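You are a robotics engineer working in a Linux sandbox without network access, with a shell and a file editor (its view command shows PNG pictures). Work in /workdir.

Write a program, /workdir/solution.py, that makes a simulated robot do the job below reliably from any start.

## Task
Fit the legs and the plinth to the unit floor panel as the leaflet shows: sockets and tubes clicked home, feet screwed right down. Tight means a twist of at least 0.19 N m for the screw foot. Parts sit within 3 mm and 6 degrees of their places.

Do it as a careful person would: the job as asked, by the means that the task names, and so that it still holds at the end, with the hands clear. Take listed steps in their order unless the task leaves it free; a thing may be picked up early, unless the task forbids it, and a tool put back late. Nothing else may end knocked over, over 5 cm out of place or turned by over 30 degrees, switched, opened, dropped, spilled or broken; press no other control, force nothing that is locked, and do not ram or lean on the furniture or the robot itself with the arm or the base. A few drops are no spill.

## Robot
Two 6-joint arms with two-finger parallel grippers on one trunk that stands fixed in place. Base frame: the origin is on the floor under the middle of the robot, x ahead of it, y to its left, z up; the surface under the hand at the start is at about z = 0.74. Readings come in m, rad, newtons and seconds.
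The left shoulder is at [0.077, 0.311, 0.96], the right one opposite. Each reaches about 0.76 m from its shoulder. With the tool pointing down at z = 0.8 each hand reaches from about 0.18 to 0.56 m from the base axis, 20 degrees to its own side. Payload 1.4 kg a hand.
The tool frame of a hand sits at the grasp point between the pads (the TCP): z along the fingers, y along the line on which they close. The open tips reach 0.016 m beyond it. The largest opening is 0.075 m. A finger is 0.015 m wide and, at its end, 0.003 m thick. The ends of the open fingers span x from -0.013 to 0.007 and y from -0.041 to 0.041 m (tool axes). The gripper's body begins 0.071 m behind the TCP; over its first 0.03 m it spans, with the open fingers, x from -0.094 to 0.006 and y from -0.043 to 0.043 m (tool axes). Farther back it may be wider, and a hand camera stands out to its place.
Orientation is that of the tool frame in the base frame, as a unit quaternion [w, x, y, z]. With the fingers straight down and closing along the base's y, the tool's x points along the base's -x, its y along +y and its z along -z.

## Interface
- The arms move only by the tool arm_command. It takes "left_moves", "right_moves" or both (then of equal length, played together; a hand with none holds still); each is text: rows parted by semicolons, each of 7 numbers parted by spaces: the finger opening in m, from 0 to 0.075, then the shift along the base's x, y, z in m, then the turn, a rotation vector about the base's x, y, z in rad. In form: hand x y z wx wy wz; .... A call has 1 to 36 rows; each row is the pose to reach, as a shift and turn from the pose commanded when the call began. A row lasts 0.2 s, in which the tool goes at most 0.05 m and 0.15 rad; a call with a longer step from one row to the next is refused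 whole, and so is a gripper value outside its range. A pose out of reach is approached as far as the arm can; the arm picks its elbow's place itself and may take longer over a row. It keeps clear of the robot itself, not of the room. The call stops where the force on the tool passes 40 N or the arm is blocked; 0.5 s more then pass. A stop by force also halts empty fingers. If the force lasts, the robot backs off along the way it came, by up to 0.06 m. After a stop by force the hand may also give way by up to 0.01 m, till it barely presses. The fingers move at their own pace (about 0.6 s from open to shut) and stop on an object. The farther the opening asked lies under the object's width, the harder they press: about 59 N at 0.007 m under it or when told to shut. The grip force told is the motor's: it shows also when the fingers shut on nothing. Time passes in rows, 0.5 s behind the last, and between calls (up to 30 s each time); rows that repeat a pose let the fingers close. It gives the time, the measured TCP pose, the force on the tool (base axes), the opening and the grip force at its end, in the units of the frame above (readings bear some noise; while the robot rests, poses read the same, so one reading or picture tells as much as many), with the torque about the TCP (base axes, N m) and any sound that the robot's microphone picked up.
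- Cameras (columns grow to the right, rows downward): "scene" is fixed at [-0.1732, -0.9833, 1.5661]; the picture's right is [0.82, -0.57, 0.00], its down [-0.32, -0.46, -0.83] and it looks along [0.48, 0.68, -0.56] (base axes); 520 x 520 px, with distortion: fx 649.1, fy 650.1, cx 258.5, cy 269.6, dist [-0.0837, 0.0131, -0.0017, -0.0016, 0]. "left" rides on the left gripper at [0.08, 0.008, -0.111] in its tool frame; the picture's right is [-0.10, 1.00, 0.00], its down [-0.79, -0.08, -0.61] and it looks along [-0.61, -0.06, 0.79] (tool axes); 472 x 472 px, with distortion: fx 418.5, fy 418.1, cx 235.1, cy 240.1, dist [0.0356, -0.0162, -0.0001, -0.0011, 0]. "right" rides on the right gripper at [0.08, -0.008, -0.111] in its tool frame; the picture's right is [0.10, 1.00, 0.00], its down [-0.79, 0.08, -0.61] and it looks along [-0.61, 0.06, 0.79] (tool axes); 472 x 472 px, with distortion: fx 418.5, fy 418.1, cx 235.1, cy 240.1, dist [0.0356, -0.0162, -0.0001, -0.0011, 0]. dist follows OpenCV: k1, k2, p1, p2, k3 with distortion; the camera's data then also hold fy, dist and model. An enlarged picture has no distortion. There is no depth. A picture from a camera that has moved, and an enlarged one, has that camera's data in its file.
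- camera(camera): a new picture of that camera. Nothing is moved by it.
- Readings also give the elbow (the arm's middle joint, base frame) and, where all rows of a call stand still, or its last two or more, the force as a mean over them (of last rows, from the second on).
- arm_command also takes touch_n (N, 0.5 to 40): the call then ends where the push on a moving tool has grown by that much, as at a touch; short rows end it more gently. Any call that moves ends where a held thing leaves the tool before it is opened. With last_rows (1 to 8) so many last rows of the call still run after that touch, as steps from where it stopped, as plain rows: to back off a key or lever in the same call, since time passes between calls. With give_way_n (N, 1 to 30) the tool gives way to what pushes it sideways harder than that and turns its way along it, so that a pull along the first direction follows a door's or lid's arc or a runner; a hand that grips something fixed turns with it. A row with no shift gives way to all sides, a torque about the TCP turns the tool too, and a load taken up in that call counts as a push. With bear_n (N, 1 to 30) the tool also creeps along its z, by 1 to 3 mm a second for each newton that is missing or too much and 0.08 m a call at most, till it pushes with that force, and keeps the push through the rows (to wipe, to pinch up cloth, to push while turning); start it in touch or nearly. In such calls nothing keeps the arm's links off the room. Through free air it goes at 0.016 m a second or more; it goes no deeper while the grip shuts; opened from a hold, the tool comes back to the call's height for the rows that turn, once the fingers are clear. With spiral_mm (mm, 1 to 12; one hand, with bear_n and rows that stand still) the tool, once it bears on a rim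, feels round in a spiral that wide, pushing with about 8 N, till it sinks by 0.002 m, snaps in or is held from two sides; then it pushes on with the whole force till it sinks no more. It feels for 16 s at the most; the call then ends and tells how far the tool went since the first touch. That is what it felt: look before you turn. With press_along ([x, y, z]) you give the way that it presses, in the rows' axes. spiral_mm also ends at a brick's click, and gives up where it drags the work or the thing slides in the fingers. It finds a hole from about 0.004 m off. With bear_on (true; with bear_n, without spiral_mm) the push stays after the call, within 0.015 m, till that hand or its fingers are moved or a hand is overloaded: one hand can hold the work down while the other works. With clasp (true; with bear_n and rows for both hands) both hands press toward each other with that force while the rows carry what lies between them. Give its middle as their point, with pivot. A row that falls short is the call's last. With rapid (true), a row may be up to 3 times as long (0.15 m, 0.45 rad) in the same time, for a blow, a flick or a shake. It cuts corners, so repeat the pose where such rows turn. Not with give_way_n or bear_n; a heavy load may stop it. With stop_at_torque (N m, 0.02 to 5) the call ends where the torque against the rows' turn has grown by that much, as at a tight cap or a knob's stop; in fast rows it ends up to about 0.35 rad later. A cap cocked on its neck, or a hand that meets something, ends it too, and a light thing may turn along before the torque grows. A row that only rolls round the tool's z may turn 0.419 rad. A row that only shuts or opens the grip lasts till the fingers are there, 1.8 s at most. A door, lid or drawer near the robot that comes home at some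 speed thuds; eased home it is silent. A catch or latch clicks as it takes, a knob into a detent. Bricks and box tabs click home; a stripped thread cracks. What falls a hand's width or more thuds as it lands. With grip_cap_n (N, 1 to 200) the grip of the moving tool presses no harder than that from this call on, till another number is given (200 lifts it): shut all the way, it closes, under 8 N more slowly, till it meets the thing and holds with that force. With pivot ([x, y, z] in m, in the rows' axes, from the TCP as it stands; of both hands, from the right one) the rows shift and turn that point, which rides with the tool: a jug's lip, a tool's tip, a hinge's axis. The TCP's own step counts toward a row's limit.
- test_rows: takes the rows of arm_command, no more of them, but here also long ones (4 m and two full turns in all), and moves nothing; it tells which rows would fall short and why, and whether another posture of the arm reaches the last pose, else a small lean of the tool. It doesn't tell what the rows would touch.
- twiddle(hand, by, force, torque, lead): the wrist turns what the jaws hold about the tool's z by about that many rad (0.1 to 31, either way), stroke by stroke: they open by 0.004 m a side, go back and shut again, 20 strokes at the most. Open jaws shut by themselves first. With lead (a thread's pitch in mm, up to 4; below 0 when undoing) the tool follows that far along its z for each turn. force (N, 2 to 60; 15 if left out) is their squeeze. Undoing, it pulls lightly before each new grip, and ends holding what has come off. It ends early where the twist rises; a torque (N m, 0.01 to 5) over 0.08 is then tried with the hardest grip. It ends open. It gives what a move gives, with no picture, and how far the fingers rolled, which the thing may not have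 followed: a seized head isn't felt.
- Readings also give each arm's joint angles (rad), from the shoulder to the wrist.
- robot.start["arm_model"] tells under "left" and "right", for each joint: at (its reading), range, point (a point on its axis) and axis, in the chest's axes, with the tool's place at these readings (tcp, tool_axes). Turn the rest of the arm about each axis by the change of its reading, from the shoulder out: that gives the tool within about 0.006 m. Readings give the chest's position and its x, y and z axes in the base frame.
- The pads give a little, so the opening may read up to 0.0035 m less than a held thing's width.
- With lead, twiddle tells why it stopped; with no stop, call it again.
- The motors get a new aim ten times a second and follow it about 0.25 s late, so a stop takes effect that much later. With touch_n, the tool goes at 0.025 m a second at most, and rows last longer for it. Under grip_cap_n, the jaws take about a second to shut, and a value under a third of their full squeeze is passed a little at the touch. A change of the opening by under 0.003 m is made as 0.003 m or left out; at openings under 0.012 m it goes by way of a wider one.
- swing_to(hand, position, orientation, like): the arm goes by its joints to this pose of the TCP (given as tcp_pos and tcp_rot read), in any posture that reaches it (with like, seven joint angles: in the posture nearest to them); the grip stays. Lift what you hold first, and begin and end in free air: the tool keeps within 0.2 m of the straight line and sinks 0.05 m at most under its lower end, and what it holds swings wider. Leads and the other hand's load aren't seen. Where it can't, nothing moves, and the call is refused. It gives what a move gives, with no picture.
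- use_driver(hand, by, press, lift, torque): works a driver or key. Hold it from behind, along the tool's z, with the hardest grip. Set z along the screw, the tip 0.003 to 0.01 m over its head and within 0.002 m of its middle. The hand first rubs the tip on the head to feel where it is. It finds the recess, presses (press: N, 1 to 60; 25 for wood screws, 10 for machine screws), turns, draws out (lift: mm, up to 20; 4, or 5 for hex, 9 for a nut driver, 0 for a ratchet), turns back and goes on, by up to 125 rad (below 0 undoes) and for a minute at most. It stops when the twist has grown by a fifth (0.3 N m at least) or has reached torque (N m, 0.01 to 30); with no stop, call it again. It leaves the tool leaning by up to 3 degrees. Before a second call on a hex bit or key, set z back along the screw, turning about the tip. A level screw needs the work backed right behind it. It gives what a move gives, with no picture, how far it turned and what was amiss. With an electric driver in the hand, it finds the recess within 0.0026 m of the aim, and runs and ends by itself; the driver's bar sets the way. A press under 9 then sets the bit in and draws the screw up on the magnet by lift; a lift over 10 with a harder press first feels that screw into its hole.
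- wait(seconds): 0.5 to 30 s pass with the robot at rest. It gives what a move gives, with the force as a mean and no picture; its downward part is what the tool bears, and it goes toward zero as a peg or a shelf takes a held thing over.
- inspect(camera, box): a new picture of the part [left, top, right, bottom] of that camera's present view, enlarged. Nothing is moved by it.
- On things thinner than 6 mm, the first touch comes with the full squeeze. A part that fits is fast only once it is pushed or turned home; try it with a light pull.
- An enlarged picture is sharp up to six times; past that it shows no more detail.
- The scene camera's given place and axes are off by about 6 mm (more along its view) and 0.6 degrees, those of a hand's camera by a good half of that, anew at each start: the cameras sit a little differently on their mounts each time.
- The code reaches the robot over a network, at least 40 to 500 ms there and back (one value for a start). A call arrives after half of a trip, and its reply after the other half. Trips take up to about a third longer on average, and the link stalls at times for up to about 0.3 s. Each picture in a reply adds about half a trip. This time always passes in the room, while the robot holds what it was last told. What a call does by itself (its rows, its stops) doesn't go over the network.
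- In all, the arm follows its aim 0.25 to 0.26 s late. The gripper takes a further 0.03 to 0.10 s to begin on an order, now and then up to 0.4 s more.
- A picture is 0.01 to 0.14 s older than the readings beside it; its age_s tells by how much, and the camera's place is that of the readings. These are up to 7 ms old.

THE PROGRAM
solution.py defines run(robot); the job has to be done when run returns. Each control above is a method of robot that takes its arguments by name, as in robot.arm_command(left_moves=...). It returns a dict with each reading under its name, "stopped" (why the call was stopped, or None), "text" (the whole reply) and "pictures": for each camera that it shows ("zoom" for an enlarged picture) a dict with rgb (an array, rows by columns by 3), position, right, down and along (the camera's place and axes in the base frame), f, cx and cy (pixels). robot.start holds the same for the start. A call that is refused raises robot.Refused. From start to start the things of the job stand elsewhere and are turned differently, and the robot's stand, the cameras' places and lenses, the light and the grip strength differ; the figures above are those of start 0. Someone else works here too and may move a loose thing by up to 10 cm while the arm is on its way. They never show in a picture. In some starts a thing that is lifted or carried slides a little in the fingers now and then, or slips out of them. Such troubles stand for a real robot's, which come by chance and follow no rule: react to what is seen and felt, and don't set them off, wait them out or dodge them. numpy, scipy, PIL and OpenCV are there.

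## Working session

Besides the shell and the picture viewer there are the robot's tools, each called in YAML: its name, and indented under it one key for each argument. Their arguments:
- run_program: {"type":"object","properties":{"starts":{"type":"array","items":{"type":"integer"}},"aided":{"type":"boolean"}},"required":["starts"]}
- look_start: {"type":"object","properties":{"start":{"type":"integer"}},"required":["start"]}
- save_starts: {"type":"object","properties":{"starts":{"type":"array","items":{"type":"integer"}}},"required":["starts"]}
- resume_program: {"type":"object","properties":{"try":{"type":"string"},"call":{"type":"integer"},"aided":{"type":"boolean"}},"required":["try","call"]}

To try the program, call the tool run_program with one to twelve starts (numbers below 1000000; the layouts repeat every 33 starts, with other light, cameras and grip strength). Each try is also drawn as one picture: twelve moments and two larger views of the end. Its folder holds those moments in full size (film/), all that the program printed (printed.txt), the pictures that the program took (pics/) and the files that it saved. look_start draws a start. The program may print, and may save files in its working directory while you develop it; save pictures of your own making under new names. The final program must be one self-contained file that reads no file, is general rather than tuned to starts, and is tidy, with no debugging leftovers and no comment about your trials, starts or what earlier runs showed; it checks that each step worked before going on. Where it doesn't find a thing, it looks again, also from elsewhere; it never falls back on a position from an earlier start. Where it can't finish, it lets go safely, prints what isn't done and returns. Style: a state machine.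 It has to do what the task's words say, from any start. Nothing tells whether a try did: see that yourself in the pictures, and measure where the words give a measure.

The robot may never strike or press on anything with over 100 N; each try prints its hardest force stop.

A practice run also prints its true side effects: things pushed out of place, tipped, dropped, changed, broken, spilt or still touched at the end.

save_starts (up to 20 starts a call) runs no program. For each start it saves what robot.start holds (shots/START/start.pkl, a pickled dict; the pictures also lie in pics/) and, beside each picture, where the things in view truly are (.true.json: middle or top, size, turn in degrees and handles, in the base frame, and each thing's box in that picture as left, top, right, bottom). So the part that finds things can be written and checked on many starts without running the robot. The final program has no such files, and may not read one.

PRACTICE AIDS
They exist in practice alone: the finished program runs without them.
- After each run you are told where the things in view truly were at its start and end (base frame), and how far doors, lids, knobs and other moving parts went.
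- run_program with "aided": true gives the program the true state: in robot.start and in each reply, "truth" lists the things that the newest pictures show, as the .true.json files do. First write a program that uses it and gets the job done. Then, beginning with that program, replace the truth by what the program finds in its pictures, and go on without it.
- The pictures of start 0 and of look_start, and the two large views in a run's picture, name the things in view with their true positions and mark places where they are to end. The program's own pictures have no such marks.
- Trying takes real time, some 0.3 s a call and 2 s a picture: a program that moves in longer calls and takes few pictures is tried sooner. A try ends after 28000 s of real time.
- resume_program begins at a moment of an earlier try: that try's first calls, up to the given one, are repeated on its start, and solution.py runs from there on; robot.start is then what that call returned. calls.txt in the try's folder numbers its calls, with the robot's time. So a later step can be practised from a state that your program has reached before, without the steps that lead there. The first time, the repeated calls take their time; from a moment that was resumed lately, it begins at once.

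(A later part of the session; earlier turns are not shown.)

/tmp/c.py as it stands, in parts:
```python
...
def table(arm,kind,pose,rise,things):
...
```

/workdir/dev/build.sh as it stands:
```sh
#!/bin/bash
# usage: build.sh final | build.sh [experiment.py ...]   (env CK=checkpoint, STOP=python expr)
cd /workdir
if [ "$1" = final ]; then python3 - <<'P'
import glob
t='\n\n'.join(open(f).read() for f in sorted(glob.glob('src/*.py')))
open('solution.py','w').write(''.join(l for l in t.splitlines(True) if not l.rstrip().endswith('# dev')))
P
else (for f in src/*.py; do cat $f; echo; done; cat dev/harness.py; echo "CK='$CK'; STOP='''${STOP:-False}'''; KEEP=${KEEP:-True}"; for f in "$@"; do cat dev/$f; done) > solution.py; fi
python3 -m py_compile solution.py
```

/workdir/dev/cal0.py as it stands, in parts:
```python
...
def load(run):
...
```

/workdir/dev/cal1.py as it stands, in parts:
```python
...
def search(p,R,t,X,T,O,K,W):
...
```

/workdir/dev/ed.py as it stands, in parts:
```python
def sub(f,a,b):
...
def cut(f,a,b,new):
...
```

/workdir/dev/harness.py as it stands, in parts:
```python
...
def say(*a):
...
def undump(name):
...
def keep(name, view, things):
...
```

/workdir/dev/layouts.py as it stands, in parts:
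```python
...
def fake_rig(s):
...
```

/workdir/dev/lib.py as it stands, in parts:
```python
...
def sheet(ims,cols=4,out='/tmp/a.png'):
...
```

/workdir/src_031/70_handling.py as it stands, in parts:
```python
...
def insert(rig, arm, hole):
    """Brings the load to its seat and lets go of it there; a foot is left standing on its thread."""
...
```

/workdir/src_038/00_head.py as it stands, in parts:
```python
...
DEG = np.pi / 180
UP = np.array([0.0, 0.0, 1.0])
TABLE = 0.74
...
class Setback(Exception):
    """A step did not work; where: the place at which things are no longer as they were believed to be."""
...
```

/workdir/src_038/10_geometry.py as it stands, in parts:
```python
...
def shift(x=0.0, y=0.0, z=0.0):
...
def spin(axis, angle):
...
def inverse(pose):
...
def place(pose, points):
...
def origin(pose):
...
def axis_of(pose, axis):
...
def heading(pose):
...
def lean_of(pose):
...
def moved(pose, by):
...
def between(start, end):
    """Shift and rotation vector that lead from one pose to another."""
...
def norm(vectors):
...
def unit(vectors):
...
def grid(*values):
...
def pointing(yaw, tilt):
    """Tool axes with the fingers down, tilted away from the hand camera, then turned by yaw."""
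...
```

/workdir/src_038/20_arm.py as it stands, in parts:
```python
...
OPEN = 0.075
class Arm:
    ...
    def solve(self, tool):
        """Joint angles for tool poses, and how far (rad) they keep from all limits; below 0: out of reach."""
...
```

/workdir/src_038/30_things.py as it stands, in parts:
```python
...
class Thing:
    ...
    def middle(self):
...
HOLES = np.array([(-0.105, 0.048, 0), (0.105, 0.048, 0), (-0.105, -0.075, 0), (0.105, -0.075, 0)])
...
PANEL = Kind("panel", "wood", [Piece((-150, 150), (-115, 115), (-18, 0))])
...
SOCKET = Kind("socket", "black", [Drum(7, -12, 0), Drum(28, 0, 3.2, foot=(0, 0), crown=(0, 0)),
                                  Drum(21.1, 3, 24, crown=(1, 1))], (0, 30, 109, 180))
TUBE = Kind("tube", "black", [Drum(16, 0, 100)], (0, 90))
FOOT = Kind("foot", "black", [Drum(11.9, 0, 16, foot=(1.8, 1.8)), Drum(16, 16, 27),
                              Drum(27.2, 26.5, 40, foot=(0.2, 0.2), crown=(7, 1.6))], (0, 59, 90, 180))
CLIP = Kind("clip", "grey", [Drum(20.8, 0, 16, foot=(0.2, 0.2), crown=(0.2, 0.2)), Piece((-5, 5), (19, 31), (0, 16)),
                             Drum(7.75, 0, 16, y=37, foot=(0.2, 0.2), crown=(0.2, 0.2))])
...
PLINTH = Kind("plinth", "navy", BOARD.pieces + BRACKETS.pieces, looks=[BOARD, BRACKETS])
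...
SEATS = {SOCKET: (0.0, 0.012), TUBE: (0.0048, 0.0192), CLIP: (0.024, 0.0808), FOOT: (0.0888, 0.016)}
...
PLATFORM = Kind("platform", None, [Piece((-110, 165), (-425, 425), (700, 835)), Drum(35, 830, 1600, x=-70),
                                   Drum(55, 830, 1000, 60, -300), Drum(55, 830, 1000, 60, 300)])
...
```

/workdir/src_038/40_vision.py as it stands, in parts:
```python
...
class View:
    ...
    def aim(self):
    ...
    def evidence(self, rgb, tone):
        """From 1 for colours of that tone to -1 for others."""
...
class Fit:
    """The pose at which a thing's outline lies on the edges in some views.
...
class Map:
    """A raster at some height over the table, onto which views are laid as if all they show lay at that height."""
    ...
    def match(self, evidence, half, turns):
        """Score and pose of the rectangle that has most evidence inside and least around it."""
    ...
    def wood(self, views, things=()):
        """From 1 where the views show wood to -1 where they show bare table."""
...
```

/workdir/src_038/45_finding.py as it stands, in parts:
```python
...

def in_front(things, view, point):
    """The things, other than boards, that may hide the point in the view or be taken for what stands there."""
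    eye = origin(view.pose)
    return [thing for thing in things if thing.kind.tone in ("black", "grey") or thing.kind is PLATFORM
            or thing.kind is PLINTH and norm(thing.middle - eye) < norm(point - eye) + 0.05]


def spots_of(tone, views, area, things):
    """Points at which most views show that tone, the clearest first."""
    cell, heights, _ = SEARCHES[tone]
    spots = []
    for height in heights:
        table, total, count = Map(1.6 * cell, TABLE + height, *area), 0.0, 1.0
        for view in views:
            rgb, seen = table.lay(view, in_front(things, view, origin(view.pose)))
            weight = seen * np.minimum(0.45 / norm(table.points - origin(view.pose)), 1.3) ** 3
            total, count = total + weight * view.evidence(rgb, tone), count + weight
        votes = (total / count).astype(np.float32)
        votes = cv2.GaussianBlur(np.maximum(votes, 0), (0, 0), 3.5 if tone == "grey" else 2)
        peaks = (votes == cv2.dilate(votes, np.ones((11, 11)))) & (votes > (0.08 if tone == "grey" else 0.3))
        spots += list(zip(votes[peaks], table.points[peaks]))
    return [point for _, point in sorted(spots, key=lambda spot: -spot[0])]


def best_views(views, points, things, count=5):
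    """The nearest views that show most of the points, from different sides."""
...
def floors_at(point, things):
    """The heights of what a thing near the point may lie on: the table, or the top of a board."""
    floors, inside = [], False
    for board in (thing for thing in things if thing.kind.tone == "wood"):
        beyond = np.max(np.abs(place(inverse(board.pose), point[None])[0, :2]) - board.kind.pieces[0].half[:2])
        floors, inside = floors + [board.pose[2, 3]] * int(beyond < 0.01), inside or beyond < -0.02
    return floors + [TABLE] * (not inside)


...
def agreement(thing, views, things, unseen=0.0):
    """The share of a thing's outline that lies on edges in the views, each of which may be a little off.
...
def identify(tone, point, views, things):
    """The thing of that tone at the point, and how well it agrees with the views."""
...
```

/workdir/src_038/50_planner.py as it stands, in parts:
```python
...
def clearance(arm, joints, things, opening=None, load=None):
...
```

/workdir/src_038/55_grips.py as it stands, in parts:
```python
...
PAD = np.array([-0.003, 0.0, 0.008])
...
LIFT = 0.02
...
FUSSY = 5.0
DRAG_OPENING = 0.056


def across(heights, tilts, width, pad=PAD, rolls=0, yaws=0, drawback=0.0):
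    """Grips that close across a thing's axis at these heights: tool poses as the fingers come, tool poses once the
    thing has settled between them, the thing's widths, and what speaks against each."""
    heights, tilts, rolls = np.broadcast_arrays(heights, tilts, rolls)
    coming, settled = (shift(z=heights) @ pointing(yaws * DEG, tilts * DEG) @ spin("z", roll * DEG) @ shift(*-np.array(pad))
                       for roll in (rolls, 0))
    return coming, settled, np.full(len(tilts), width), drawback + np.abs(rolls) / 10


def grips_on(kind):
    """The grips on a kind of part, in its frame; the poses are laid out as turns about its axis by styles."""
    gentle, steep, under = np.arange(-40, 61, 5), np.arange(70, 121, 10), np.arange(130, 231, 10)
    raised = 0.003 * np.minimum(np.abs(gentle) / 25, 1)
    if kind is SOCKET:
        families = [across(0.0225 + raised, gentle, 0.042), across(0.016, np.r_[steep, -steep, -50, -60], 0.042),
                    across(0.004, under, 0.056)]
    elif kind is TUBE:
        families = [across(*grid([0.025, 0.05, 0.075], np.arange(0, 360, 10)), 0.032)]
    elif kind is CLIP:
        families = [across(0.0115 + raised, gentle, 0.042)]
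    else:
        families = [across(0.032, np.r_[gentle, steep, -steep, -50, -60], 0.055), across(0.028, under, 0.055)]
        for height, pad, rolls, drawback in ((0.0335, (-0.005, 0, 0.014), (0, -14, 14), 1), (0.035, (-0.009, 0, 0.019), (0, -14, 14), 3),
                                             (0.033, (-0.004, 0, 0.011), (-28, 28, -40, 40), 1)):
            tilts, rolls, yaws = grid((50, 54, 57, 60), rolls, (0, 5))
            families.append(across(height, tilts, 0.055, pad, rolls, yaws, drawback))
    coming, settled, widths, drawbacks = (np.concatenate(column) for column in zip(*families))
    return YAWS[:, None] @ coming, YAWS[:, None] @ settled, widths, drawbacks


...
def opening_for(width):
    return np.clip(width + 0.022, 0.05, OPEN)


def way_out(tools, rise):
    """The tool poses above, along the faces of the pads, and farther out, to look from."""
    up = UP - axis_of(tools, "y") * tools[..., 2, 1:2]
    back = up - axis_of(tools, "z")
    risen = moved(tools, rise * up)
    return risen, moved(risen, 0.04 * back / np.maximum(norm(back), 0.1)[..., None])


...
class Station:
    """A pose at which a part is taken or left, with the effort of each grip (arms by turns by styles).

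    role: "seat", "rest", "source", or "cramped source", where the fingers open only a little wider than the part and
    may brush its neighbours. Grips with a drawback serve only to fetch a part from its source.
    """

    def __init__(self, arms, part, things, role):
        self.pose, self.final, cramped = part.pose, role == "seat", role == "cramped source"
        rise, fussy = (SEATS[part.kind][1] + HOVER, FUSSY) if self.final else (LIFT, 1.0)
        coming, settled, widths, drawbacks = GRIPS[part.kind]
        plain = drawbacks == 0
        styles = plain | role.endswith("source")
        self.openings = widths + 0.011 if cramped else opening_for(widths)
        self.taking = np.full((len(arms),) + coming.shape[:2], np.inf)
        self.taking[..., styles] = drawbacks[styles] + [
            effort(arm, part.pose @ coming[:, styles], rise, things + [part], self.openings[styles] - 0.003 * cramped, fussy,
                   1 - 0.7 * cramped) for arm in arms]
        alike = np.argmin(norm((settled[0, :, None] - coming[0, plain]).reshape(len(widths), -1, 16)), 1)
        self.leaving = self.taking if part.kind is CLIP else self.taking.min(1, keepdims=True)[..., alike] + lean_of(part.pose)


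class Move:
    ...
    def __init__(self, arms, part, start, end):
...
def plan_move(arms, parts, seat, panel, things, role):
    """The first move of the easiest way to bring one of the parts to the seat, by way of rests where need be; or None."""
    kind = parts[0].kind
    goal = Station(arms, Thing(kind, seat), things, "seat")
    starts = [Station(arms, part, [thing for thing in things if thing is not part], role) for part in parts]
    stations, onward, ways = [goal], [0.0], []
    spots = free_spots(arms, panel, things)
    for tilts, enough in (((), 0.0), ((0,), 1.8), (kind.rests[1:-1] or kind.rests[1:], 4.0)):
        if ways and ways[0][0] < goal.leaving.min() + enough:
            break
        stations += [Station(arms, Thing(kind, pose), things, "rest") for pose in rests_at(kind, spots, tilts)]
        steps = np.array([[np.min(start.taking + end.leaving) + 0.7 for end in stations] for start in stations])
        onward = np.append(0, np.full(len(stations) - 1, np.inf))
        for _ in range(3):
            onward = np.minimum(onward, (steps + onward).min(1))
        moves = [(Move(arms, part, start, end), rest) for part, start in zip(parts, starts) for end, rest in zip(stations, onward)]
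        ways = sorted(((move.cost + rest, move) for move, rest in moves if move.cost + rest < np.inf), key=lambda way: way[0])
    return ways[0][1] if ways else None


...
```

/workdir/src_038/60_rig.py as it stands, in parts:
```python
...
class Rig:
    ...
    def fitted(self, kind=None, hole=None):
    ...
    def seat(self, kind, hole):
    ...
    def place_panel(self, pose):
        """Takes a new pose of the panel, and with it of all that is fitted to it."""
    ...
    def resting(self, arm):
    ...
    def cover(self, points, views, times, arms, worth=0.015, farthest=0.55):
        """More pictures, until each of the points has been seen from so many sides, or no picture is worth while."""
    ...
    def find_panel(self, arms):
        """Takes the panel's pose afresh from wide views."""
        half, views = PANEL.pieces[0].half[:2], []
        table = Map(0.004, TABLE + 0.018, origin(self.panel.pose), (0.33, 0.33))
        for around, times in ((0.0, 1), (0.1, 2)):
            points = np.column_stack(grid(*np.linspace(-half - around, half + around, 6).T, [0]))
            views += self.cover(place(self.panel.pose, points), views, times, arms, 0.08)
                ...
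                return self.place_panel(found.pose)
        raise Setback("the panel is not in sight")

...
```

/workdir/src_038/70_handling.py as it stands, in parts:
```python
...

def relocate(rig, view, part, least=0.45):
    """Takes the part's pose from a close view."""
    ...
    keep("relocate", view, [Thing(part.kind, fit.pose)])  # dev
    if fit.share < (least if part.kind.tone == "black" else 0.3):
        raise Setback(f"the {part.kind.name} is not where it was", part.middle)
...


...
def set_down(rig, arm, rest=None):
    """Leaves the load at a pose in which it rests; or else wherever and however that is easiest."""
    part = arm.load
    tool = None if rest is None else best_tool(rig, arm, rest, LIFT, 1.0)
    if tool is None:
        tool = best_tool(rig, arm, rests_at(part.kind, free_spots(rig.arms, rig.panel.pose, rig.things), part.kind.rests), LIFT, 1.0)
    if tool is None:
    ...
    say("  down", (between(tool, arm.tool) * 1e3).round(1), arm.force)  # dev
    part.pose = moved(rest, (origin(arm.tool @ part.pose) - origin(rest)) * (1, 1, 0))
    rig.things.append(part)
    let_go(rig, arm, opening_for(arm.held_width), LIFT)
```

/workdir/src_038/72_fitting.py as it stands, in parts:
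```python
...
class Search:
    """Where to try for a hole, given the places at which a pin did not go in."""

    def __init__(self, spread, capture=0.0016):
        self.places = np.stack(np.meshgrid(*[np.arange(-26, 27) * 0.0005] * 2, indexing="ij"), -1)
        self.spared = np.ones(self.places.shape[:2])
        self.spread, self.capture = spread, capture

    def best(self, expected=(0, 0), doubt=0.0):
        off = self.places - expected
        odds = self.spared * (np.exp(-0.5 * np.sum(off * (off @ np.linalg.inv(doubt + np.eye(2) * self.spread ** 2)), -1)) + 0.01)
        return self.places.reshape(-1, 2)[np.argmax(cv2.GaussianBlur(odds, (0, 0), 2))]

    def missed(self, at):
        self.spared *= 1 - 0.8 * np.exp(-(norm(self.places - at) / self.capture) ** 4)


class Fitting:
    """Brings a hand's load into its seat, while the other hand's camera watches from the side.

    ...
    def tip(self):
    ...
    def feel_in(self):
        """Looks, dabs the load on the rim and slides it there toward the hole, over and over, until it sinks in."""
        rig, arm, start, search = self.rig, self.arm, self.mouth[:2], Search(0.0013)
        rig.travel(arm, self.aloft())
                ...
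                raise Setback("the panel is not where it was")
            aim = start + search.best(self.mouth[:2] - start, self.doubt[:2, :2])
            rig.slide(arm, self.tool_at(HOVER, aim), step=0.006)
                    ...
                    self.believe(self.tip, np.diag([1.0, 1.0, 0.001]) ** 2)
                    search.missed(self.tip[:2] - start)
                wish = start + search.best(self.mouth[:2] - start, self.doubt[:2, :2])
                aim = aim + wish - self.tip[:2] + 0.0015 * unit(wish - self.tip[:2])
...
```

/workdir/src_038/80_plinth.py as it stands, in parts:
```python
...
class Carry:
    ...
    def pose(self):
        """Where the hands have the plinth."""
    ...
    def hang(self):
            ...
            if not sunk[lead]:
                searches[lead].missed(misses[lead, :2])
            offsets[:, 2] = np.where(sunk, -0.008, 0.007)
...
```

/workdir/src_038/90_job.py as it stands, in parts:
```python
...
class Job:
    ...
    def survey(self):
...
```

```bash
cd /workdir && cat src/40_vision.py
```

```text
# ---------------------------------------------------------------- pictures

FINGER = np.array([(0.005, 0.0, 0.0165), (-0.011, 0.0, 0.0165), (0.005, 0.004, 0.0165), (-0.011, 0.004, 0.0165),
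                   (0.008, 0.0, -0.071), (-0.066, 0.0, -0.071), (0.008, 0.028, -0.071), (-0.066, 0.028, -0.071)])
PALM = Piece((-94, 10), (-70, 70), (-101, -62)).corners


class View:
    """An undistorted picture with its camera's true pose; for a hand camera also what the hand hides."""

    def __init__(self, picture, arm=None, cast=0.3):
        self.rgb = cv2.GaussianBlur(np.ascontiguousarray(picture["rgb"][..., :3]), (0, 0), 0.7)
        self.focal, self.centre = picture["f"], np.array([picture["cx"], picture["cy"]])
        self.size = np.array(self.rgb.shape[1::-1])
        self.white = np.percentile(self.rgb[::4, ::4, :2].mean(-1), 90)
        self.pose, self.arm, self.cast = camera_pose(picture), arm, cast
        if arm:
            self.read = arm.solve(self.pose @ inverse(arm.given_mount))[0]
            self.lag, self.width = arm.lag.copy(), arm.width
            self.aim()

    def aim(self):
        self.tool = self.arm.forward(self.arm.true(self.read, self.lag))
        self.pose = self.tool @ self.arm.mount

    def project(self, points):
        seen = (points - origin(self.pose)) @ self.pose[:3, :3]
        return self.centre + self.focal * seen[..., :2] / np.maximum(seen[..., 2:], 0.01)

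    def ground(self, pixels, height):
        rays = np.c_[(pixels - self.centre) / self.focal, np.ones(len(pixels))] @ self.pose[:3, :3].T
        return origin(self.pose) + rays * (height - self.pose[2, 3]) / np.minimum(rays[:, 2:], -0.01)

    def sample(self, pixels, image=None, outside=0):
        image, pixels = self.rgb if image is None else image, pixels.astype(np.float32)
        return cv2.remap(image, pixels[..., 0], pixels[..., 1], cv2.INTER_LINEAR, borderValue=outside)

    def tones(self, rgb):
        """Brightness (the table has about 1) and warmth (the table has about 0, wood 0.45) of colours."""
        rgb = rgb.astype(np.float32)
        return (rgb[..., 0] + rgb[..., 1]) / (2 * self.white), np.log((rgb[..., 0] + 3) / (rgb[..., 2] + 3)) - self.cast

    def evidence(self, rgb, tone):
        """From 1 for colours of that tone to -1 for others."""
        light, warmth = self.tones(rgb)
        if tone == "navy":
            return np.clip(6 * (-0.55 - warmth), -1, 1)
        if tone == "black":
            return np.clip(np.minimum(8 * (0.47 - light), 10 * np.minimum(0.2 - warmth, warmth + 0.6)), -1, 1)
        table = np.median(np.append(warmth[(light > 0.6) & (np.abs(warmth) < 0.2)], 0))
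        return np.clip(np.minimum(20 * np.minimum(table - 0.07 - warmth, warmth + 0.55), 10 * (light - 0.3)), -1, 1)

    def paint(self, mask, corners):
        hull = cv2.convexHull(np.clip(self.project(corners), -2e4, 2e4).astype(np.float32))
        cv2.fillConvexPoly(mask, np.round(hull * 16).astype(np.int32), 255, shift=4)

    def silhouette(self, things):
        mask = np.zeros(self.rgb.shape[:2], np.uint8)
        for thing in things:
            if (thing.middle - origin(self.pose)) @ axis_of(self.pose, "z") > 0.03:
                for piece in thing.kind.pieces:
                    self.paint(mask, place(thing.pose, piece.corners))
        return mask

    def hidden(self, things=(), margin=4):
        """Where the hand, or one of the things, covers the picture."""
        mask = self.silhouette(things)
        if self.arm:
            finger = FINGER + (0, self.width / 2, 0)
            for corners in (finger, finger * (1, -1, 1), PALM):
                self.paint(mask, place(self.tool, corners))
        return cv2.dilate(mask, np.ones((2 * margin + 1,) * 2, np.uint8))

    def would_show(self, pose, points, things):
        """Which points a picture like this one would show from another camera pose, with the things in the way."""
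        pixels = self.project(place(self.pose @ inverse(pose), points))
        free = self.sample(pixels[None], self.hidden(margin=12), 255)[0] == 0
        free &= np.all((pixels > 15) & (pixels < self.size - 15), 1)
        lines = points[free, None] + np.linspace(0.05, 0.6, 24)[:, None] * (origin(pose) - points[free, None])
        for thing in things:
            local = place(inverse(thing.pose), lines.reshape(-1, 3)).reshape(lines.shape)
            clear = np.min([piece.distance(local) for piece in thing.kind.pieces], 0).min(1) > 0.008
            free[free], lines = clear, lines[clear]
        return free

    def outline(self, kind, pose, spacing=4):
        """Points (thing's frame) on the silhouette, their outward normals in the picture, and the edges' tones."""
        if kind.tone == "wood":
            return self.board_outline(kind, pose)
        if len(kind.looks) > 1:
            lines = [self.outline(part, pose) for part in kind.looks] + [self.folds(kind.pieces[0], pose)]
            return [np.concatenate(column) for column in zip(*lines)]
        points, normals = [], []
        for piece in kind.pieces:
            pixels = self.project(place(pose, piece.corners))
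            ring = cv2.convexHull(pixels.astype(np.float32), clockwise=False, returnPoints=False)[:, 0]
            ring = np.append(ring, ring[0])
            sides = np.diff(pixels[ring], axis=0)
            run = np.append(0, np.cumsum(norm(sides)))
            marks = np.arange(spacing / 2, run[-1], max(spacing, run[-1] / 160))
            points.append(np.array([np.interp(marks, run, column) for column in piece.corners[ring].T]).T)
            sides = sides[np.searchsorted(run, marks) - 1]
            normals.append(sides[:, ::-1] * (1, -1) / norm(sides)[:, None])
        points, normals = np.vstack(points), np.vstack(normals)
        beside = self.project(place(pose, points)) + 2.5 * normals
        free = self.sample(beside[None], self.silhouette([Thing(kind, pose)]), 255)[0] == 0
        return points[free], normals[free], np.full(free.sum(), kind.tone)

    def folds(self, box, pose):
        """The same for the upright edge between two faces of a box, if both are in sight."""
        eye = place(inverse(pose), origin(self.pose)[None])[0] - box.centre
        count = 40 * np.all(np.abs(eye[:2]) > box.half[:2] + 0.02)
        points = box.centre + box.half * (np.sign(eye) * (1, 1, 0) + np.outer(np.linspace(-0.95, 0.95, count), UP))
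        along = self.project(place(pose, points + 1e-3 * UP)) - self.project(place(pose, points))
        return points, unit(along[:, ::-1] * (1, -1)), np.full(count, "fold")

    def board_outline(self, kind, pose):
        """The top edges of a wooden board, and the rims of the panel's holes."""
        half, eye = kind.pieces[0].half, place(inverse(pose), origin(self.pose)[None])[0]
        points, along, outward, tones = [], [], [], []
        for axis, sign in itertools.product((0, 1), (1, -1)):
            out, run = sign * np.eye(3)[axis], np.eye(3)[1 - axis]
            beyond = eye @ out - half[axis]
            banded = kind is PANEL and out[1] > 0
            if banded or not 0 < beyond < 0.03:
                points += list(out * half + np.linspace(-0.96, 0.96, 40)[:, None] * run * half)
                along, outward = along + [run] * 40, outward + [out] * 40
                tones += ["crease" if banded or beyond > 0 else "wood"] * 40
        for hole, angle in itertools.product(HOLES if kind is PANEL else (), np.arange(20) * np.pi / 10):
            spoke = np.array([np.cos(angle), np.sin(angle), 0])
            points.append(hole + HOLE_RADIUS * spoke)
            along, outward, tones = along + [np.cross(UP, spoke)], outward + [-spoke], tones + ["hole"]
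        points = np.array(points)
        pixels, ahead, outside = (self.project(place(pose, points + 1e-4 * np.array(step))) for step in (0, along, outward))
        normals = (ahead - pixels)[:, ::-1] * (1, -1)
        normals *= (np.sign(np.sum((outside - pixels) * normals, 1)) / (norm(normals) + 1e-12))[:, None]
        return points, normals, np.array(tones)

    def edges(self, pixels, normals, tones, reach, hidden):
        """How far along each normal an edge of that tone lies, and whether there is one within reach."""
        pitch = max(0.5, reach / 20)
        steps = pitch * np.arange(-int(reach / pitch) - 7, int(reach / pitch) + 8)
        lines = pixels[:, None] + steps[:, None] * normals[:, None]
        light, warmth = self.tones(self.sample(lines))
        covered = self.sample(lines, hidden, 255) > 0
        tint = light * (1 - np.exp(-warmth))
        light_in, warm_in, light_out, warm_out = light[:, :-12], warmth[:, :-12], light[:, 12:], warmth[:, 12:]
        dark_in, navy_out = (light_in < 0.5) & (warm_in < 0.15), (warm_out < warm_in - 0.2) & (warm_out < -0.4)
        styles = [(["black"], -light / 0.04, dark_in & (light_out > 1.3 * light_in)),
                  (["black"], tint / 0.06, dark_in & (warm_in > -0.5) & navy_out),
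                  (["wood"], tint / 0.04, (warm_in > 0.25) & (warm_out < warm_in - 0.15) & (light_out > 0.4)),
                  (["crease", "hole"] if reach <= 8 else ["crease"], light / 0.05, warm_in > 0.25),
                  (["grey"], -tint / 0.015, (warm_in < -0.07) & (warm_in > -0.55) & (warm_out > warm_in + 0.07)),
                  (["grey"], light / 0.04, (warm_in < 0) & (warm_out < warm_in - 0.08) & (warm_out < -0.3)),
                  (["navy"], -light / 0.05, (warm_in < -0.1) & (light_in < 0.6)
                   & ((warm_out > warm_in + 0.12) | (light_out > 1.5 * light_in + 0.1))),
                  (["navy"], -warmth / 0.12, (warm_in < -0.25) & (warm_out > warm_in + 0.2) & (light_out < light_in + 0.1))]
        for sign in (1, -1):
            shade = sign * np.log(light + 0.05) / 0.1
            styles += [(["pale"], shade, (warm_in < 0.1) & (warm_in > -0.5)), (["fold"], shade, np.maximum(warm_in, warm_out) < 0.1)]
        score = np.zeros(light_in.shape)
        for names, signal, likely in styles:
            score = np.maximum(score, (signal[:, 4:-8] - signal[:, 8:-4]) * likely * np.isin(tones, names)[:, None])
        score[covered[:, :-12] | covered[:, 12:] | covered[:, 6:-6]] = 0
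        steps, rows = steps[6:-6], np.arange(len(pixels))
        best = np.argmax(score * np.exp(-0.5 * (steps / reach) ** 2), 1).clip(1, len(steps) - 2)
        before, peak, after = score[rows, best - 1], score[rows, best], score[rows, best + 1]
        fine = np.clip(0.5 * (before - after) / np.minimum(before - 2 * peak + after, -1e-9), -1, 1)
        offsets = steps[best] + pitch * fine
        return offsets, (peak > 1) & (np.abs(offsets) < reach), ~covered[:, len(steps) // 2 + 6]


class Fit:
    """The pose at which a thing's outline lies on the edges in some views.

    spread: how far the start pose may be off, as shifts along and turns about the base's axes at the pivot.
    share: how much of the outline in sight lies on edges. doubt: the covariance of the pivot's place.
    """

    def __init__(self, views, kind, start, spread, reaches=(12, 6, 3, 2), others=(), pivot=None):
        pivot = Thing(kind, start).middle if pivot is None else pivot
        spread, twist = np.array(spread, float), np.zeros(6)
        masks = [view.hidden(others) for view in views]
        self.pose, self.matched, self.share, self.information = start, 0, 0.0, np.zeros((6, 6))
        for reach in reaches:
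            slopes, misses, shown = [np.zeros((0, 6))], [np.zeros(0)], 0
            for view, mask in zip(views, masks):
                points, normals, tones = view.outline(kind, self.pose)
                if len(points):
                    points = place(self.pose, points)
                    offsets, found, visible = view.edges(view.project(points), normals, tones, reach, mask)
                    slopes.append(self.slopes(view, points, normals, pivot + twist[:3])[found])
                    misses.append(offsets[found])
                    shown += visible.sum()
            slopes, misses, step = np.vstack(slopes) * spread, np.concatenate(misses), np.zeros(6)
            scale = 0.3 + reach / 6
            for _ in range(4):
                weights = 0.25 / (scale ** 2 + (misses - slopes @ step) ** 2)
                normal = slopes.T @ (slopes * weights[:, None])
                step = np.linalg.solve(normal + np.eye(6), slopes.T @ (weights * misses) - twist / (spread + 1e-12))
            self.pose = twisted(self.pose, step * spread, pivot + twist[:3])
            twist += step * spread
            self.matched = int(np.sum(np.abs(misses - slopes @ step) < 1.2))
            self.share, self.shown = self.matched / max(shown, 20), shown
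            self.information = normal / (np.outer(spread, spread) + 1e-24)
            self.doubt = (np.linalg.inv(normal + np.eye(6)) * np.outer(spread, spread))[:3, :3]

    @staticmethod
    def slopes(view, points, normals, pivot):
        """How far the points move along their normals in the picture, for each part of a twist."""
        seen = (points - origin(view.pose)) @ view.pose[:3, :3]
        push = np.c_[normals, -np.sum(normals * seen[:, :2], 1) / seen[:, 2]] * view.focal / seen[:, 2:]
        push = push @ view.pose[:3, :3].T
        return np.c_[push, np.cross(points - pivot, push)]


def best_fit(views, kind, start, spread, others=(), pivot=None):
    """A Fit from close by, unless one from farther off explains clearly more of the pictures."""
    near = Fit(views, kind, start, spread, (8, 4, 2, 2), others, pivot)
    far = [Fit(views, kind, start, 2.5 * np.array(spread), reaches + (16, 10, 6, 3, 2), others, pivot)
           for reaches in ((24,), (48, 36, 24))]
    return max([near] + far, key=lambda fit: fit.matched + 10 * (fit is near))


class Map:
    """A raster at some height over the table, onto which views are laid as if all they show lay at that height."""

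    def __init__(self, cell, height, middle=(0.53, 0.0), half=(0.38, 0.8)):
        self.cell, self.height = cell, height
        self.xs, self.ys = (middle[k] + cell * np.arange(-round(half[k] / cell), round(half[k] / cell) + 1) for k in (0, 1))
        self.points = np.stack(np.meshgrid(self.xs, self.ys, height, indexing="ij"), -1)[:, :, 0]

    def lay(self, view, things=()):
        """The colours, and what is in sight."""
        pixels = view.project(self.points)
        return view.sample(pixels), view.sample(pixels, view.hidden(things), 255) == 0

    def shadow(self, view, things):
        """What the things cover, seen from the view."""
        mask, eye = np.zeros(self.points.shape[:2], np.uint8), origin(view.pose)
        for thing in things:
            for piece in thing.kind.pieces:
                rays = place(thing.pose, piece.corners) - eye
                cells = (eye + rays * (self.height - eye[2]) / np.minimum(rays[:, 2:], -0.01) - self.points[0, 0]) / self.cell
                hull = cv2.convexHull(np.ascontiguousarray(cells[:, 1::-1], np.float32))
                cv2.fillConvexPoly(mask, np.round(hull * 16).astype(np.int32), 1, shift=4)
        return mask

    def match(self, evidence, half, turns):
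        """Score and pose of the rectangle that has most evidence inside and least around it."""
        count = int((norm(half) + 0.02) / self.cell)
        x, y = np.meshgrid(*[self.cell * np.arange(-count, count + 1)] * 2, indexing="ij")
        best = (-np.inf, None)
        for turn in turns:
            beyond = np.maximum(np.abs(x * np.cos(turn) + y * np.sin(turn)) - half[0],
                                np.abs(y * np.cos(turn) - x * np.sin(turn)) - half[1])
            inside, rim = beyond < 0, (beyond > 0) & (beyond < 0.015)
            stencil = (0.7 * inside / inside.sum() - 0.3 * rim / rim.sum()).astype(np.float32)
            scores = cv2.filter2D(evidence.astype(np.float32), -1, stencil, borderType=cv2.BORDER_CONSTANT)
            i, j = np.unravel_index(np.argmax(scores), scores.shape)
            if scores[i, j] > best[0]:
                best = (scores[i, j], shift(self.xs[i], self.ys[j]) @ spin("z", turn))
        return best

    def wood(self, views, things=()):
        """From 1 where the views show wood to -1 where they show bare table."""
        total, count = 0.0, 0.01
        for view in views:
            rgb, seen = self.lay(view, things)
            light, warmth = view.tones(rgb)
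            telling = seen & (light > 0.35) & (warmth > -0.12)
            total, count = total + telling * np.clip((warmth - 0.22) * 8, -1, 1), count + telling
        return total / count


def colour_cast(views):
    """How warm the bare table looks to the camera of these views."""
    table, tones = Map(0.008, TABLE, (0.5, 0), (0.16, 0.5)), []
    for view in views:
        rgb, seen = table.lay(view)
        light, warmth = view.tones(rgb)
        tones.append(warmth[seen & (light > 0.55)] + view.cast)
    tones = np.concatenate(tones)
    levels = np.arange(-0.3, 0.9, 0.01)
    near = [np.mean(np.abs(tones[:, None] - levels - above) < within, 0) for above, within in ((0, 0.04), (0.47, 0.12))]
    return float(levels[np.argmax(near[0] * (near[1] + 0.02))])
```

```bash
cd /workdir && python3 - <<'E'
import sys; sys.path.insert(0,'dev')
from ed import sub, cut
f='src/55_grips.py'
cut(f,'def across(','def grips_on(','''def across(heights, tilts, width, pad=PAD, drawback=0.0):
    """Grips that close across a thing's axis at these heights: tool poses as the fingers come, tool poses once the
    thing has settled between them, the thing's widths, and what speaks against each."""
    heights, tilts = np.broadcast_arrays(heights, tilts)
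    poses = shift(z=heights) @ pointing(0, tilts * DEG) @ shift(*-np.array(pad))
    return poses, poses, np.full(len(tilts), width), np.full(len(tilts), drawback)


def by_the_rim():
    """The same for grips on both faces of a foot's plate. They reach far, as the hand can lie low on its side."""
    tilts, rolls = grid((90, 78, 72, 66, 102, 108, 114), (-90, 90))
    coming, settled = (shift(-0.0185, 0, 0.0332) @ pointing(0, tilt * DEG) @ spin("z", rolls * DEG) @ shift(0.003, 0, -0.016)
                       for tilt in (tilts, 90))
    return coming, settled, np.full(len(tilts), 0.0135), 1 + np.abs(tilts - 90) / 20


''')
cut(f,'''        families = [across(0.032, np.r_[gentle''','''    coming, settled, widths, drawbacks = (np.conc''','''        families = [across(0.032, np.r_[gentle, steep, -steep, -50, -60], 0.055), across(0.028, under, 0.055), by_the_rim()]
''')
sub(f,'''np.clip(width + 0.022, 0.05, OPEN)''','''np.minimum(width + 0.022, OPEN)''')
sub(f,'''    up = UP - axis_of(tools, "y") * tools[..., 2, 1:2]
''','''    up = unit(UP - axis_of(tools, "y") * tools[..., 2, 1:2])
''')
sub(f,'''Grips with a drawback serve only to fetch a part from its source.''','''Grips with a drawback do not serve at a seat.''')
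cut(f,'''        plain = drawbacks == 0''','''        self.openings''','''        styles = (drawbacks == 0) | (not self.final)
''')
sub(f,'''        alike = np.argmin(norm((settled[0, :, None] - coming[0, plain]).reshape(len(widths), -1, 16)), 1)''',
'''        alike = np.argmin(norm((settled[0, :, None] - coming[0]).reshape(len(widths), -1, 16)), 1)''')
sub(f,'''(kind.rests[1:-1] or kind.rests[1:], 4.0)):''','''(LEANING_RESTS[kind], 4.0)):''')
sub(f,'''DRAG_OPENING = 0.056
''','''DRAG_OPENING = 0.056
# The tilts at which a part may be left for a new grip. A foot that leans only a little rights itself.
LEANING_RESTS = {SOCKET: (30, 109), TUBE: (90,), CLIP: (), FOOT: (12, 59, 90)}
''')
f='src/70_handling.py'
sub(f,'''    part.pose = moved(rest, (origin(arm.tool @ part.pose) - origin(rest)) * (1, 1, 0))
''','''    part.pose = moved(rest, (origin(arm.tool @ part.pose) - origin(rest)) * (1, 1, 0))
    if part.kind is FOOT and lean_of(rest) < 20 * DEG:
        part.pose = FOOT.resting(*origin(part.pose)[:2], place(rest, FOOT.corners)[:, 2].min())
''')
sub(f,'''def relocate(rig, view, part, least=0.45):''','''def relocate(rig, view, part):''')
sub(f,'''(least if part.kind.tone''','''(0.45 if part.kind.tone''')
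sub(f,'''rig.things), part.kind.rests), LIFT, 1.0)''','''rig.things), tilts), LIFT, 1.0)''')
sub(f,'''    part = arm.load
    tool = None''','''    part, tilts = arm.load, (0,) + LEANING_RESTS[arm.load.kind]
    tool = None''')

f='src/72_fitting.py'
cut(f,'''    def __init__(self, spread, capture=0.0016):''','''class Fitting''','''    def __init__(self, spread, capture=0.0016):
        self.spread, self.capture, self.misses = spread, capture, []

    def best(self, expected=(0, 0), doubt=0.0):
        off = np.stack(np.meshgrid(*[np.arange(-26, 27) * 0.0005] * 2, indexing="ij"), -1)
        odds = np.exp(-0.5 * np.sum(off * (off @ np.linalg.inv(doubt + np.eye(2) * self.spread ** 2)), -1)) + 0.01
        for miss in self.misses:
            odds *= 1 - 0.8 * np.exp(-(norm(expected + off - miss) / self.capture) ** 4)
        return expected + off.reshape(-1, 2)[np.argmax(cv2.GaussianBlur(odds, (0, 0), 2))]


''')
sub(f,'''rig, arm, start, search = self.rig, self.arm, self.mouth[:2], Search(0.0013)''','''rig, arm, search = self.rig, self.arm, Search(0.0013)''')
sub(f,'''aim = start + search.best(self.mouth[:2] - start, self.doubt[:2, :2])''','''aim = search.best(self.mouth[:2], self.doubt[:2, :2])''')
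sub(f,'''wish = start + search.best(self.mouth[:2] - start, self.doubt[:2, :2])''','''wish = search.best(self.mouth[:2], self.doubt[:2, :2])''')
sub(f,'''search.missed(self.tip[:2] - start)''','''search.misses.append(self.tip[:2])''')
sub('src/80_plinth.py','''searches[lead].missed(misses[lead, :2])''','''searches[lead].misses.append(misses[lead, :2])''')

f='src/45_finding.py'
cut(f,'def in_front(','def spots_of','''def past_edge(board, point):
    """How far outside the board's top the point lies, seen from above."""
    return np.max(np.abs(place(inverse(board.pose), point[None])[0, :2]) - board.kind.pieces[0].half[:2])


def in_front(things, view, point):
    """The things that may hide the point in the view or be taken for what stands there."""
    eye = origin(view.pose)
    before = point + (eye - point) * 0.03 / max(eye[2] - TABLE, 0.03)
    return [thing for thing in things if thing.kind.tone in ("black", "grey") or thing.kind is PLATFORM
            or thing.kind is PLINTH and norm(thing.middle - eye) < norm(point - eye) + 0.05
            or thing.kind.tone == "wood" and 0.015 < past_edge(thing, point) and past_edge(thing, before) < 0.015]


''')
sub(f,'''        beyond = np.max(np.abs(place(inverse(board.pose), point[None])[0, :2]) - board.kind.pieces[0].half[:2])
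''','''        beyond = past_edge(board, point)
''')

f='src/60_rig.py'
cut(f,'''        for around, times in ((0.0, 1), (0.1, 2)):''','''        raise Setback("the panel is not in sight")''','''        for around, times, least in ((0.0, 1, 0.78), (0.0, 2, 0.7), (0.1, 2, 0.45)):
            points = np.column_stack(grid(*np.linspace(-half - around, half + around, 6).T, [0]))
            views += self.cover(place(self.panel.pose, points), views, times, arms, 0.08)
            rough = table.match(table.wood(views), half, heading(self.panel.pose) + np.arange(-40, 41, 2) * DEG)[1]
            options = []
            for start, favour in ((self.panel.pose, 0.05), (moved(rough, table.height * UP), 0)):
                legs = [Thing(part.kind, start @ inverse(self.panel.pose) @ part.pose) for part in self.fitted()]
                found = Thing(PANEL, Fit(views, PANEL, start, [0.01, 0.01, 0, 0, 0, 0.04], (16, 10, 6, 4, 3), legs).pose)
                options.append((agreement(found, views, legs) + favour, found))
            quality, found = max(options, key=lambda option: option[0])
            say("  find_panel", len(views), (between(self.panel.pose, found.pose) * 1e3).round(1), [round(option[0], 2) for option in options])  # dev
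            for view in views: keep(f"wide{views.index(view)}", view, [found])  # dev
            if quality > least:
                return self.place_panel(found.pose)
''')
E
cat > dev/ff.py <<'E'
exec(open('/workdir/dev/lib.py').read()); exec(open('/workdir/dev/layouts.py').read())
import os
for s in map(int,sys.argv[1:]):
    rig=fake_rig(s); panel=rig.things[2].pose
    rig.things=[t for t in rig.things if t.kind not in (SOCKET,TUBE,CLIP)]+[Thing(k,panel@shift(*h)@shift(z=SEATS[k][0])) for k in (SOCKET,TUBE) for h in HOLES]
    rig.things+=[Thing(FOOT,panel@shift(*h)@shift(z=SEATS[FOOT][0])) for h in HOLES[:3]]
    for f in [t for t in rig.things if t.kind is FOOT and t.middle[2]<.8]:
        r=min(norm(f.middle[:2]-a.base[:2]) for a in rig.arms)
        if r<.62: continue
        f.pose=moved(f.pose,(float(os.environ.get('DX',0)),0,0))
        things=[t for t in rig.things if t is f or t.kind is not FOOT or t.middle[2]>.8]
        task=(rig.arms,[f],panel@shift(*HOLES[3])@shift(z=SEATS[FOOT][0]),panel,things)
        m=plan_move(*task,"source"); c=''
        if not m: m=plan_move(*task,"cramped source"); c='cramped'
        if not m: print(s,round(r,3),round(lean_of(f.pose)/DEG),'NONE'); continue
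        tool=f.pose@m.grip; a=m.arm
        print(s,round(r,3),'lean',round(lean_of(f.pose)/DEG),c,a.name,'cost',m.cost.round(1),'w',m.width,'tilt',round(lean_of(tool@spin('x',np.pi))/DEG),'room',a.solve(tool)[1].round(3),'gap',clearance(a,a.solve(tool)[0],[t for t in things if t is not f],m.opening).round(4),'final' if m.final else ('rest',origin(m.goal).round(2),round(lean_of(m.goal)/DEG)))
E
dev/build.sh; time python3 dev/ff.py $(seq 0 32)
```

```text
2 0.649 lean 0  left cost 1.8 w 0.055 tilt 50 room 0.407 gap 0.0101 ('rest', array([ 0.36, -0.31,  0.74]), 0)
4 0.719 lean 0  left cost 10.8 w 0.0135 tilt 66 room 0.465 gap 0.0143 ('rest', array([0.37, 0.31, 0.75]), 59)
4 0.636 lean 0  right cost 1.2 w 0.055 tilt 40 room 0.216 gap 0.0105 ('rest', array([ 0.55, -0.3 ,  0.74]), 0)
8 0.704 lean 0  left cost 2.4 w 0.055 tilt 55 room 0.093 gap 0.009 ('rest', array([ 0.48, -0.1 ,  0.76]), 0)
10 0.634 lean 0  left cost 1.2 w 0.055 tilt 40 room 0.234 gap 0.015 ('rest', array([ 0.39, -0.04,  0.76]), 0)
11 0.64 lean 0  right cost 1.2 w 0.055 tilt 40 room 0.19 gap 0.0208 ('rest', array([ 0.37, -0.4 ,  0.74]), 0)
12 0.699 lean 0  left cost 11.1 w 0.0135 tilt 66 room 0.274 gap 0.0133 ('rest', array([ 0.35, -0.29,  0.75]), 59)
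12 0.621 lean 0  right cost 2.5 w 0.055 tilt 35 room 0.178 gap 0.021 final
14 0.638 lean 0  right cost 1.3 w 0.055 tilt 40 room 0.2 gap 0.017 ('rest', array([0.43, 0.2 , 0.76]), 0)
15 0.633 lean 0  left cost 1.2 w 0.055 tilt 40 room 0.246 gap 0.0208 ('rest', array([ 0.48, -0.1 ,  0.76]), 0)
15 0.632 lean 0  right cost 1.1 w 0.055 tilt 40 room 0.251 gap 0.0208 ('rest', array([ 0.48, -0.1 ,  0.76]), 0)
16 0.622 lean 0  right cost 1.0 w 0.055 tilt 35 room 0.171 gap 0.0159 ('rest', array([ 0.43, -0.05,  0.76]), 0)
16 0.626 lean 0  left cost 1.0 w 0.055 tilt 35 room 0.141 gap 0.021 ('rest', array([ 0.43, -0.05,  0.76]), 0)
19 0.692 lean 0  left cost 2.3 w 0.055 tilt 55 room 0.188 gap 0.009 ('rest', array([ 0.4 , -0.31,  0.74]), 0)
19 0.732 lean 0  right cost 11.1 w 0.0135 tilt 66 room 0.17 gap 0.0053 ('rest', array([ 0.41, -0.32,  0.75]), 59)
22 0.623 lean 0  right cost 1.1 w 0.055 tilt 35 room 0.16 gap 0.021 ('rest', array([ 0.37, -0.3 ,  0.74]), 0)
23 0.68 lean 0  left cost 1.8 w 0.055 tilt 50 room 0.161 gap 0.0174 ('rest', array([0.41, 0.09, 0.74]), 0)
23 0.671 lean 0  right cost 10.8 w 0.0135 tilt 66 room 0.389 gap 0.0143 ('rest', array([ 0.34, -0.4 ,  0.75]), 59)
25 0.627 lean 0  left cost 1.1 w 0.055 tilt 35 room 0.132 gap 0.021 ('rest', array([ 0.43, -0.1 ,  0.76]), 0)
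25 0.638 lean 0  right cost 1.2 w 0.055 tilt 40 room 0.205 gap 0.0208 ('rest', array([ 0.43, -0.1 ,  0.76]), 0)
27 0.666 lean 0  left cost 4.0 w 0.055 tilt 45 room 0.132 gap 0.012 final
27 0.649 lean 0  left cost 3.3 w 0.055 tilt 40 room 0.112 gap 0.0208 final
29 0.685 lean 0  left cost 2.0 w 0.055 tilt 50 room 0.12 gap 0.0207 ('rest', array([ 0.35, -0.31,  0.74]), 0)
29 0.698 lean 0  right cost 10.7 w 0.0135 tilt 66 room 0.341 gap 0.0097 ('rest', array([ 0.34, -0.3 ,  0.75]), 59)
31 0.699 lean 0  right cost 11.7 w 0.0135 tilt 66 room 0.496 gap 0.0024 ('rest', array([ 0.42, -0.31,  0.75]), 59)
31 0.644 lean 59  left cost 1.0 w 0.055 tilt 44 room 0.227 gap 0.0149 ('rest', array([0.41, 0.13, 0.74]), 0)
32 0.691 lean 0  left cost 2.1 w 0.055 tilt 55 room 0.196 gap 0.009 ('rest', array([ 0.36, -0.31,  0.74]), 0)
real	2m55.465s
user	3m52.748s
sys	0m8.607s
```

```bash
cd /workdir && python3 - <<'E'
import sys; sys.path.insert(0,'dev')
from ed import sub, cut
sub('src/55_grips.py','1 + np.abs(tilts - 90) / 20','0.5 + (tilts - 90) ** 2 / 180')
E
dev/build.sh; ls runs/035_start26/survey_* runs/035_start12/survey_*; grep -E "survey|plinth|CARRY" runs/035_start12/trace.txt | cut -c1-150 | tail -22; cat dev/lib.py | head -50
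cat > dev/sv.py <<'E'
# sv.py survey.pkl : navy spots and identifications
exec(open('/workdir/dev/lib.py').read())
views,area,known,wanted,found=undump(sys.argv[1])
known=[t for t in known if t.kind is not PLINTH]
for v in views: v.aim()
print(len(views),area,[(t.kind.name,t.middle.round(2)) for t in found][:3])
for p in spots_of('navy',views,area,known)[:5]:
    q,t=identify('navy',p,views,known)
    print(p.round(3),round(q,2),t and (t.middle.round(3),round(heading(t.pose)/DEG)),len(best_views(views, p + 0.007 * np.array(list(itertools.product((-6, 6), (-14, 0, 14), (0,)))), known)))
table=Map(0.003,TABLE+0.06,*area); ims=[]
for v in views[:24]:
    im=v.rgb.copy(); e=v.evidence(v.rgb,'navy')>0; im[e]=(im[e]*0.3+np.array([0,0,170])).astype(np.uint8); ims.append(cv2.resize(im,(236,236)))
sheet(ims,6)
E
python3 dev/sv.py $(ls runs/035_start26/survey_* | head -1)
```

```text
runs/035_start12/survey_0116.pkl
runs/035_start12/survey_0998.pkl
runs/035_start12/survey_1048.pkl
runs/035_start12/survey_1096.pkl
runs/035_start12/survey_1146.pkl
runs/035_start26/survey_0116.pkl
runs/035_start26/survey_0854.pkl
runs/035_start26/survey_0904.pkl
runs/035_start26/survey_0950.pkl
runs/035_start26/survey_1000.pkl
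runs/035_start26/survey_1048.pkl
[757 1462s]   former [('plinth', np.float64(0.84))]
[757 1462s] survey 20 0 missing [('plinth', 0), ('foot', 0)]
[895 1761s]   relocate plinth [2. 6. 1. 7. 3. 2.] 127 0.8900
[895 1761s] CARRY ['right h0.100 t72 m30', 'left h0.113 t76 m25'] False 4.2000
[898 1796s]   relocate plinth [-3. -4. -1. -7.  7. -2.] 82 0.5900
[900 1801s]   relocate plinth [-2. -0. -0.  2.  6. 10.] 39 0.4600
[925 1857s]   relocate plinth [ 0. -1.  0.  6. -6.  7.] 149 0.9300
[925 1857s] CARRY ['left h0.109 t30 m0'] True 5.0000
[928 1866s]   relocate plinth [-0. -6. -2. -9. -4. -1.] 104 0.6700
[938 1892s] SETBACK hang_plinth no free way for the right arm
[939 1895s] SETBACK hang_plinth no free way for the right arm
[942 1902s] SETBACK hang_plinth no free way for the right arm
[998 2008s]   former [('plinth', np.float64(0.1))]
[998 2008s] survey 20 1 missing []
[998 2008s] SETBACK choose no plinth is in sight
[1048 2105s] survey 20 1 missing []
[1048 2105s] SETBACK choose no plinth is in sight
[1096 2198s] survey 20 1 missing []
[1096 2198s] SETBACK choose no plinth is in sight
[1146 2301s] survey 20 1 missing []
[1146 2301s] SETBACK choose no plinth is in sight
[1147 2306s] END ['plinth 1'] 8 setbacks
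import glob
for _f in sorted(glob.glob('/workdir/src/*.py'))+['/workdir/dev/harness.py']: exec(compile(open(_f).read(),_f,'exec'))
def overlay(view,things,scale=1.0,colour=(0,255,0),hand=False,im=None):
    if im is None: im=cv2.resize(view.rgb[:,:,::-1],None,fx=scale,fy=scale,interpolation=cv2.INTER_CUBIC).copy()
    for t in things:
        if t.kind.tone is None or (t.middle-origin(view.pose))@axis_of(view.pose,'z')<.03: continue
        X,n,_=view.outline(t.kind,t.pose)
        if len(X):
            for u in (view.project(place(t.pose,X))+.5)*scale-.5:
                if np.abs(u).max()<5000: cv2.circle(im,tuple(np.round(u*4).astype(int).tolist()),3,colour,-1,cv2.LINE_AA,2)
    if hand:
        for c in cv2.findContours(view.hidden(margin=0),cv2.RETR_LIST,cv2.CHAIN_APPROX_SIMPLE)[0]: cv2.polylines(im,[((c+.5)*scale).astype(np.int32)],True,(0,0,255),1)
    return im
def sheet(ims,cols=4,out='/tmp/a.png'):
    h,w=ims[0].shape[:2]; ims=[cv2.resize(i,(w,h),interpolation=cv2.INTER_AREA) for i in ims]; ims+=[np.zeros_like(ims[0])]*(-len(ims)%cols)
    cv2.imwrite(out,np.vstack([np.hstack(ims[i:i+cols]) for i in range(0,len(ims),cols)]))
56 (array([0.5034, 0.0522]), (0.27, 0.64)) [('socket', array([ 0.44, -0.41,  0.76])), ('socket', array([0.4 , 0.27, 0.77])), ('socket', array([0.4 , 0.35, 0.77]))]
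```

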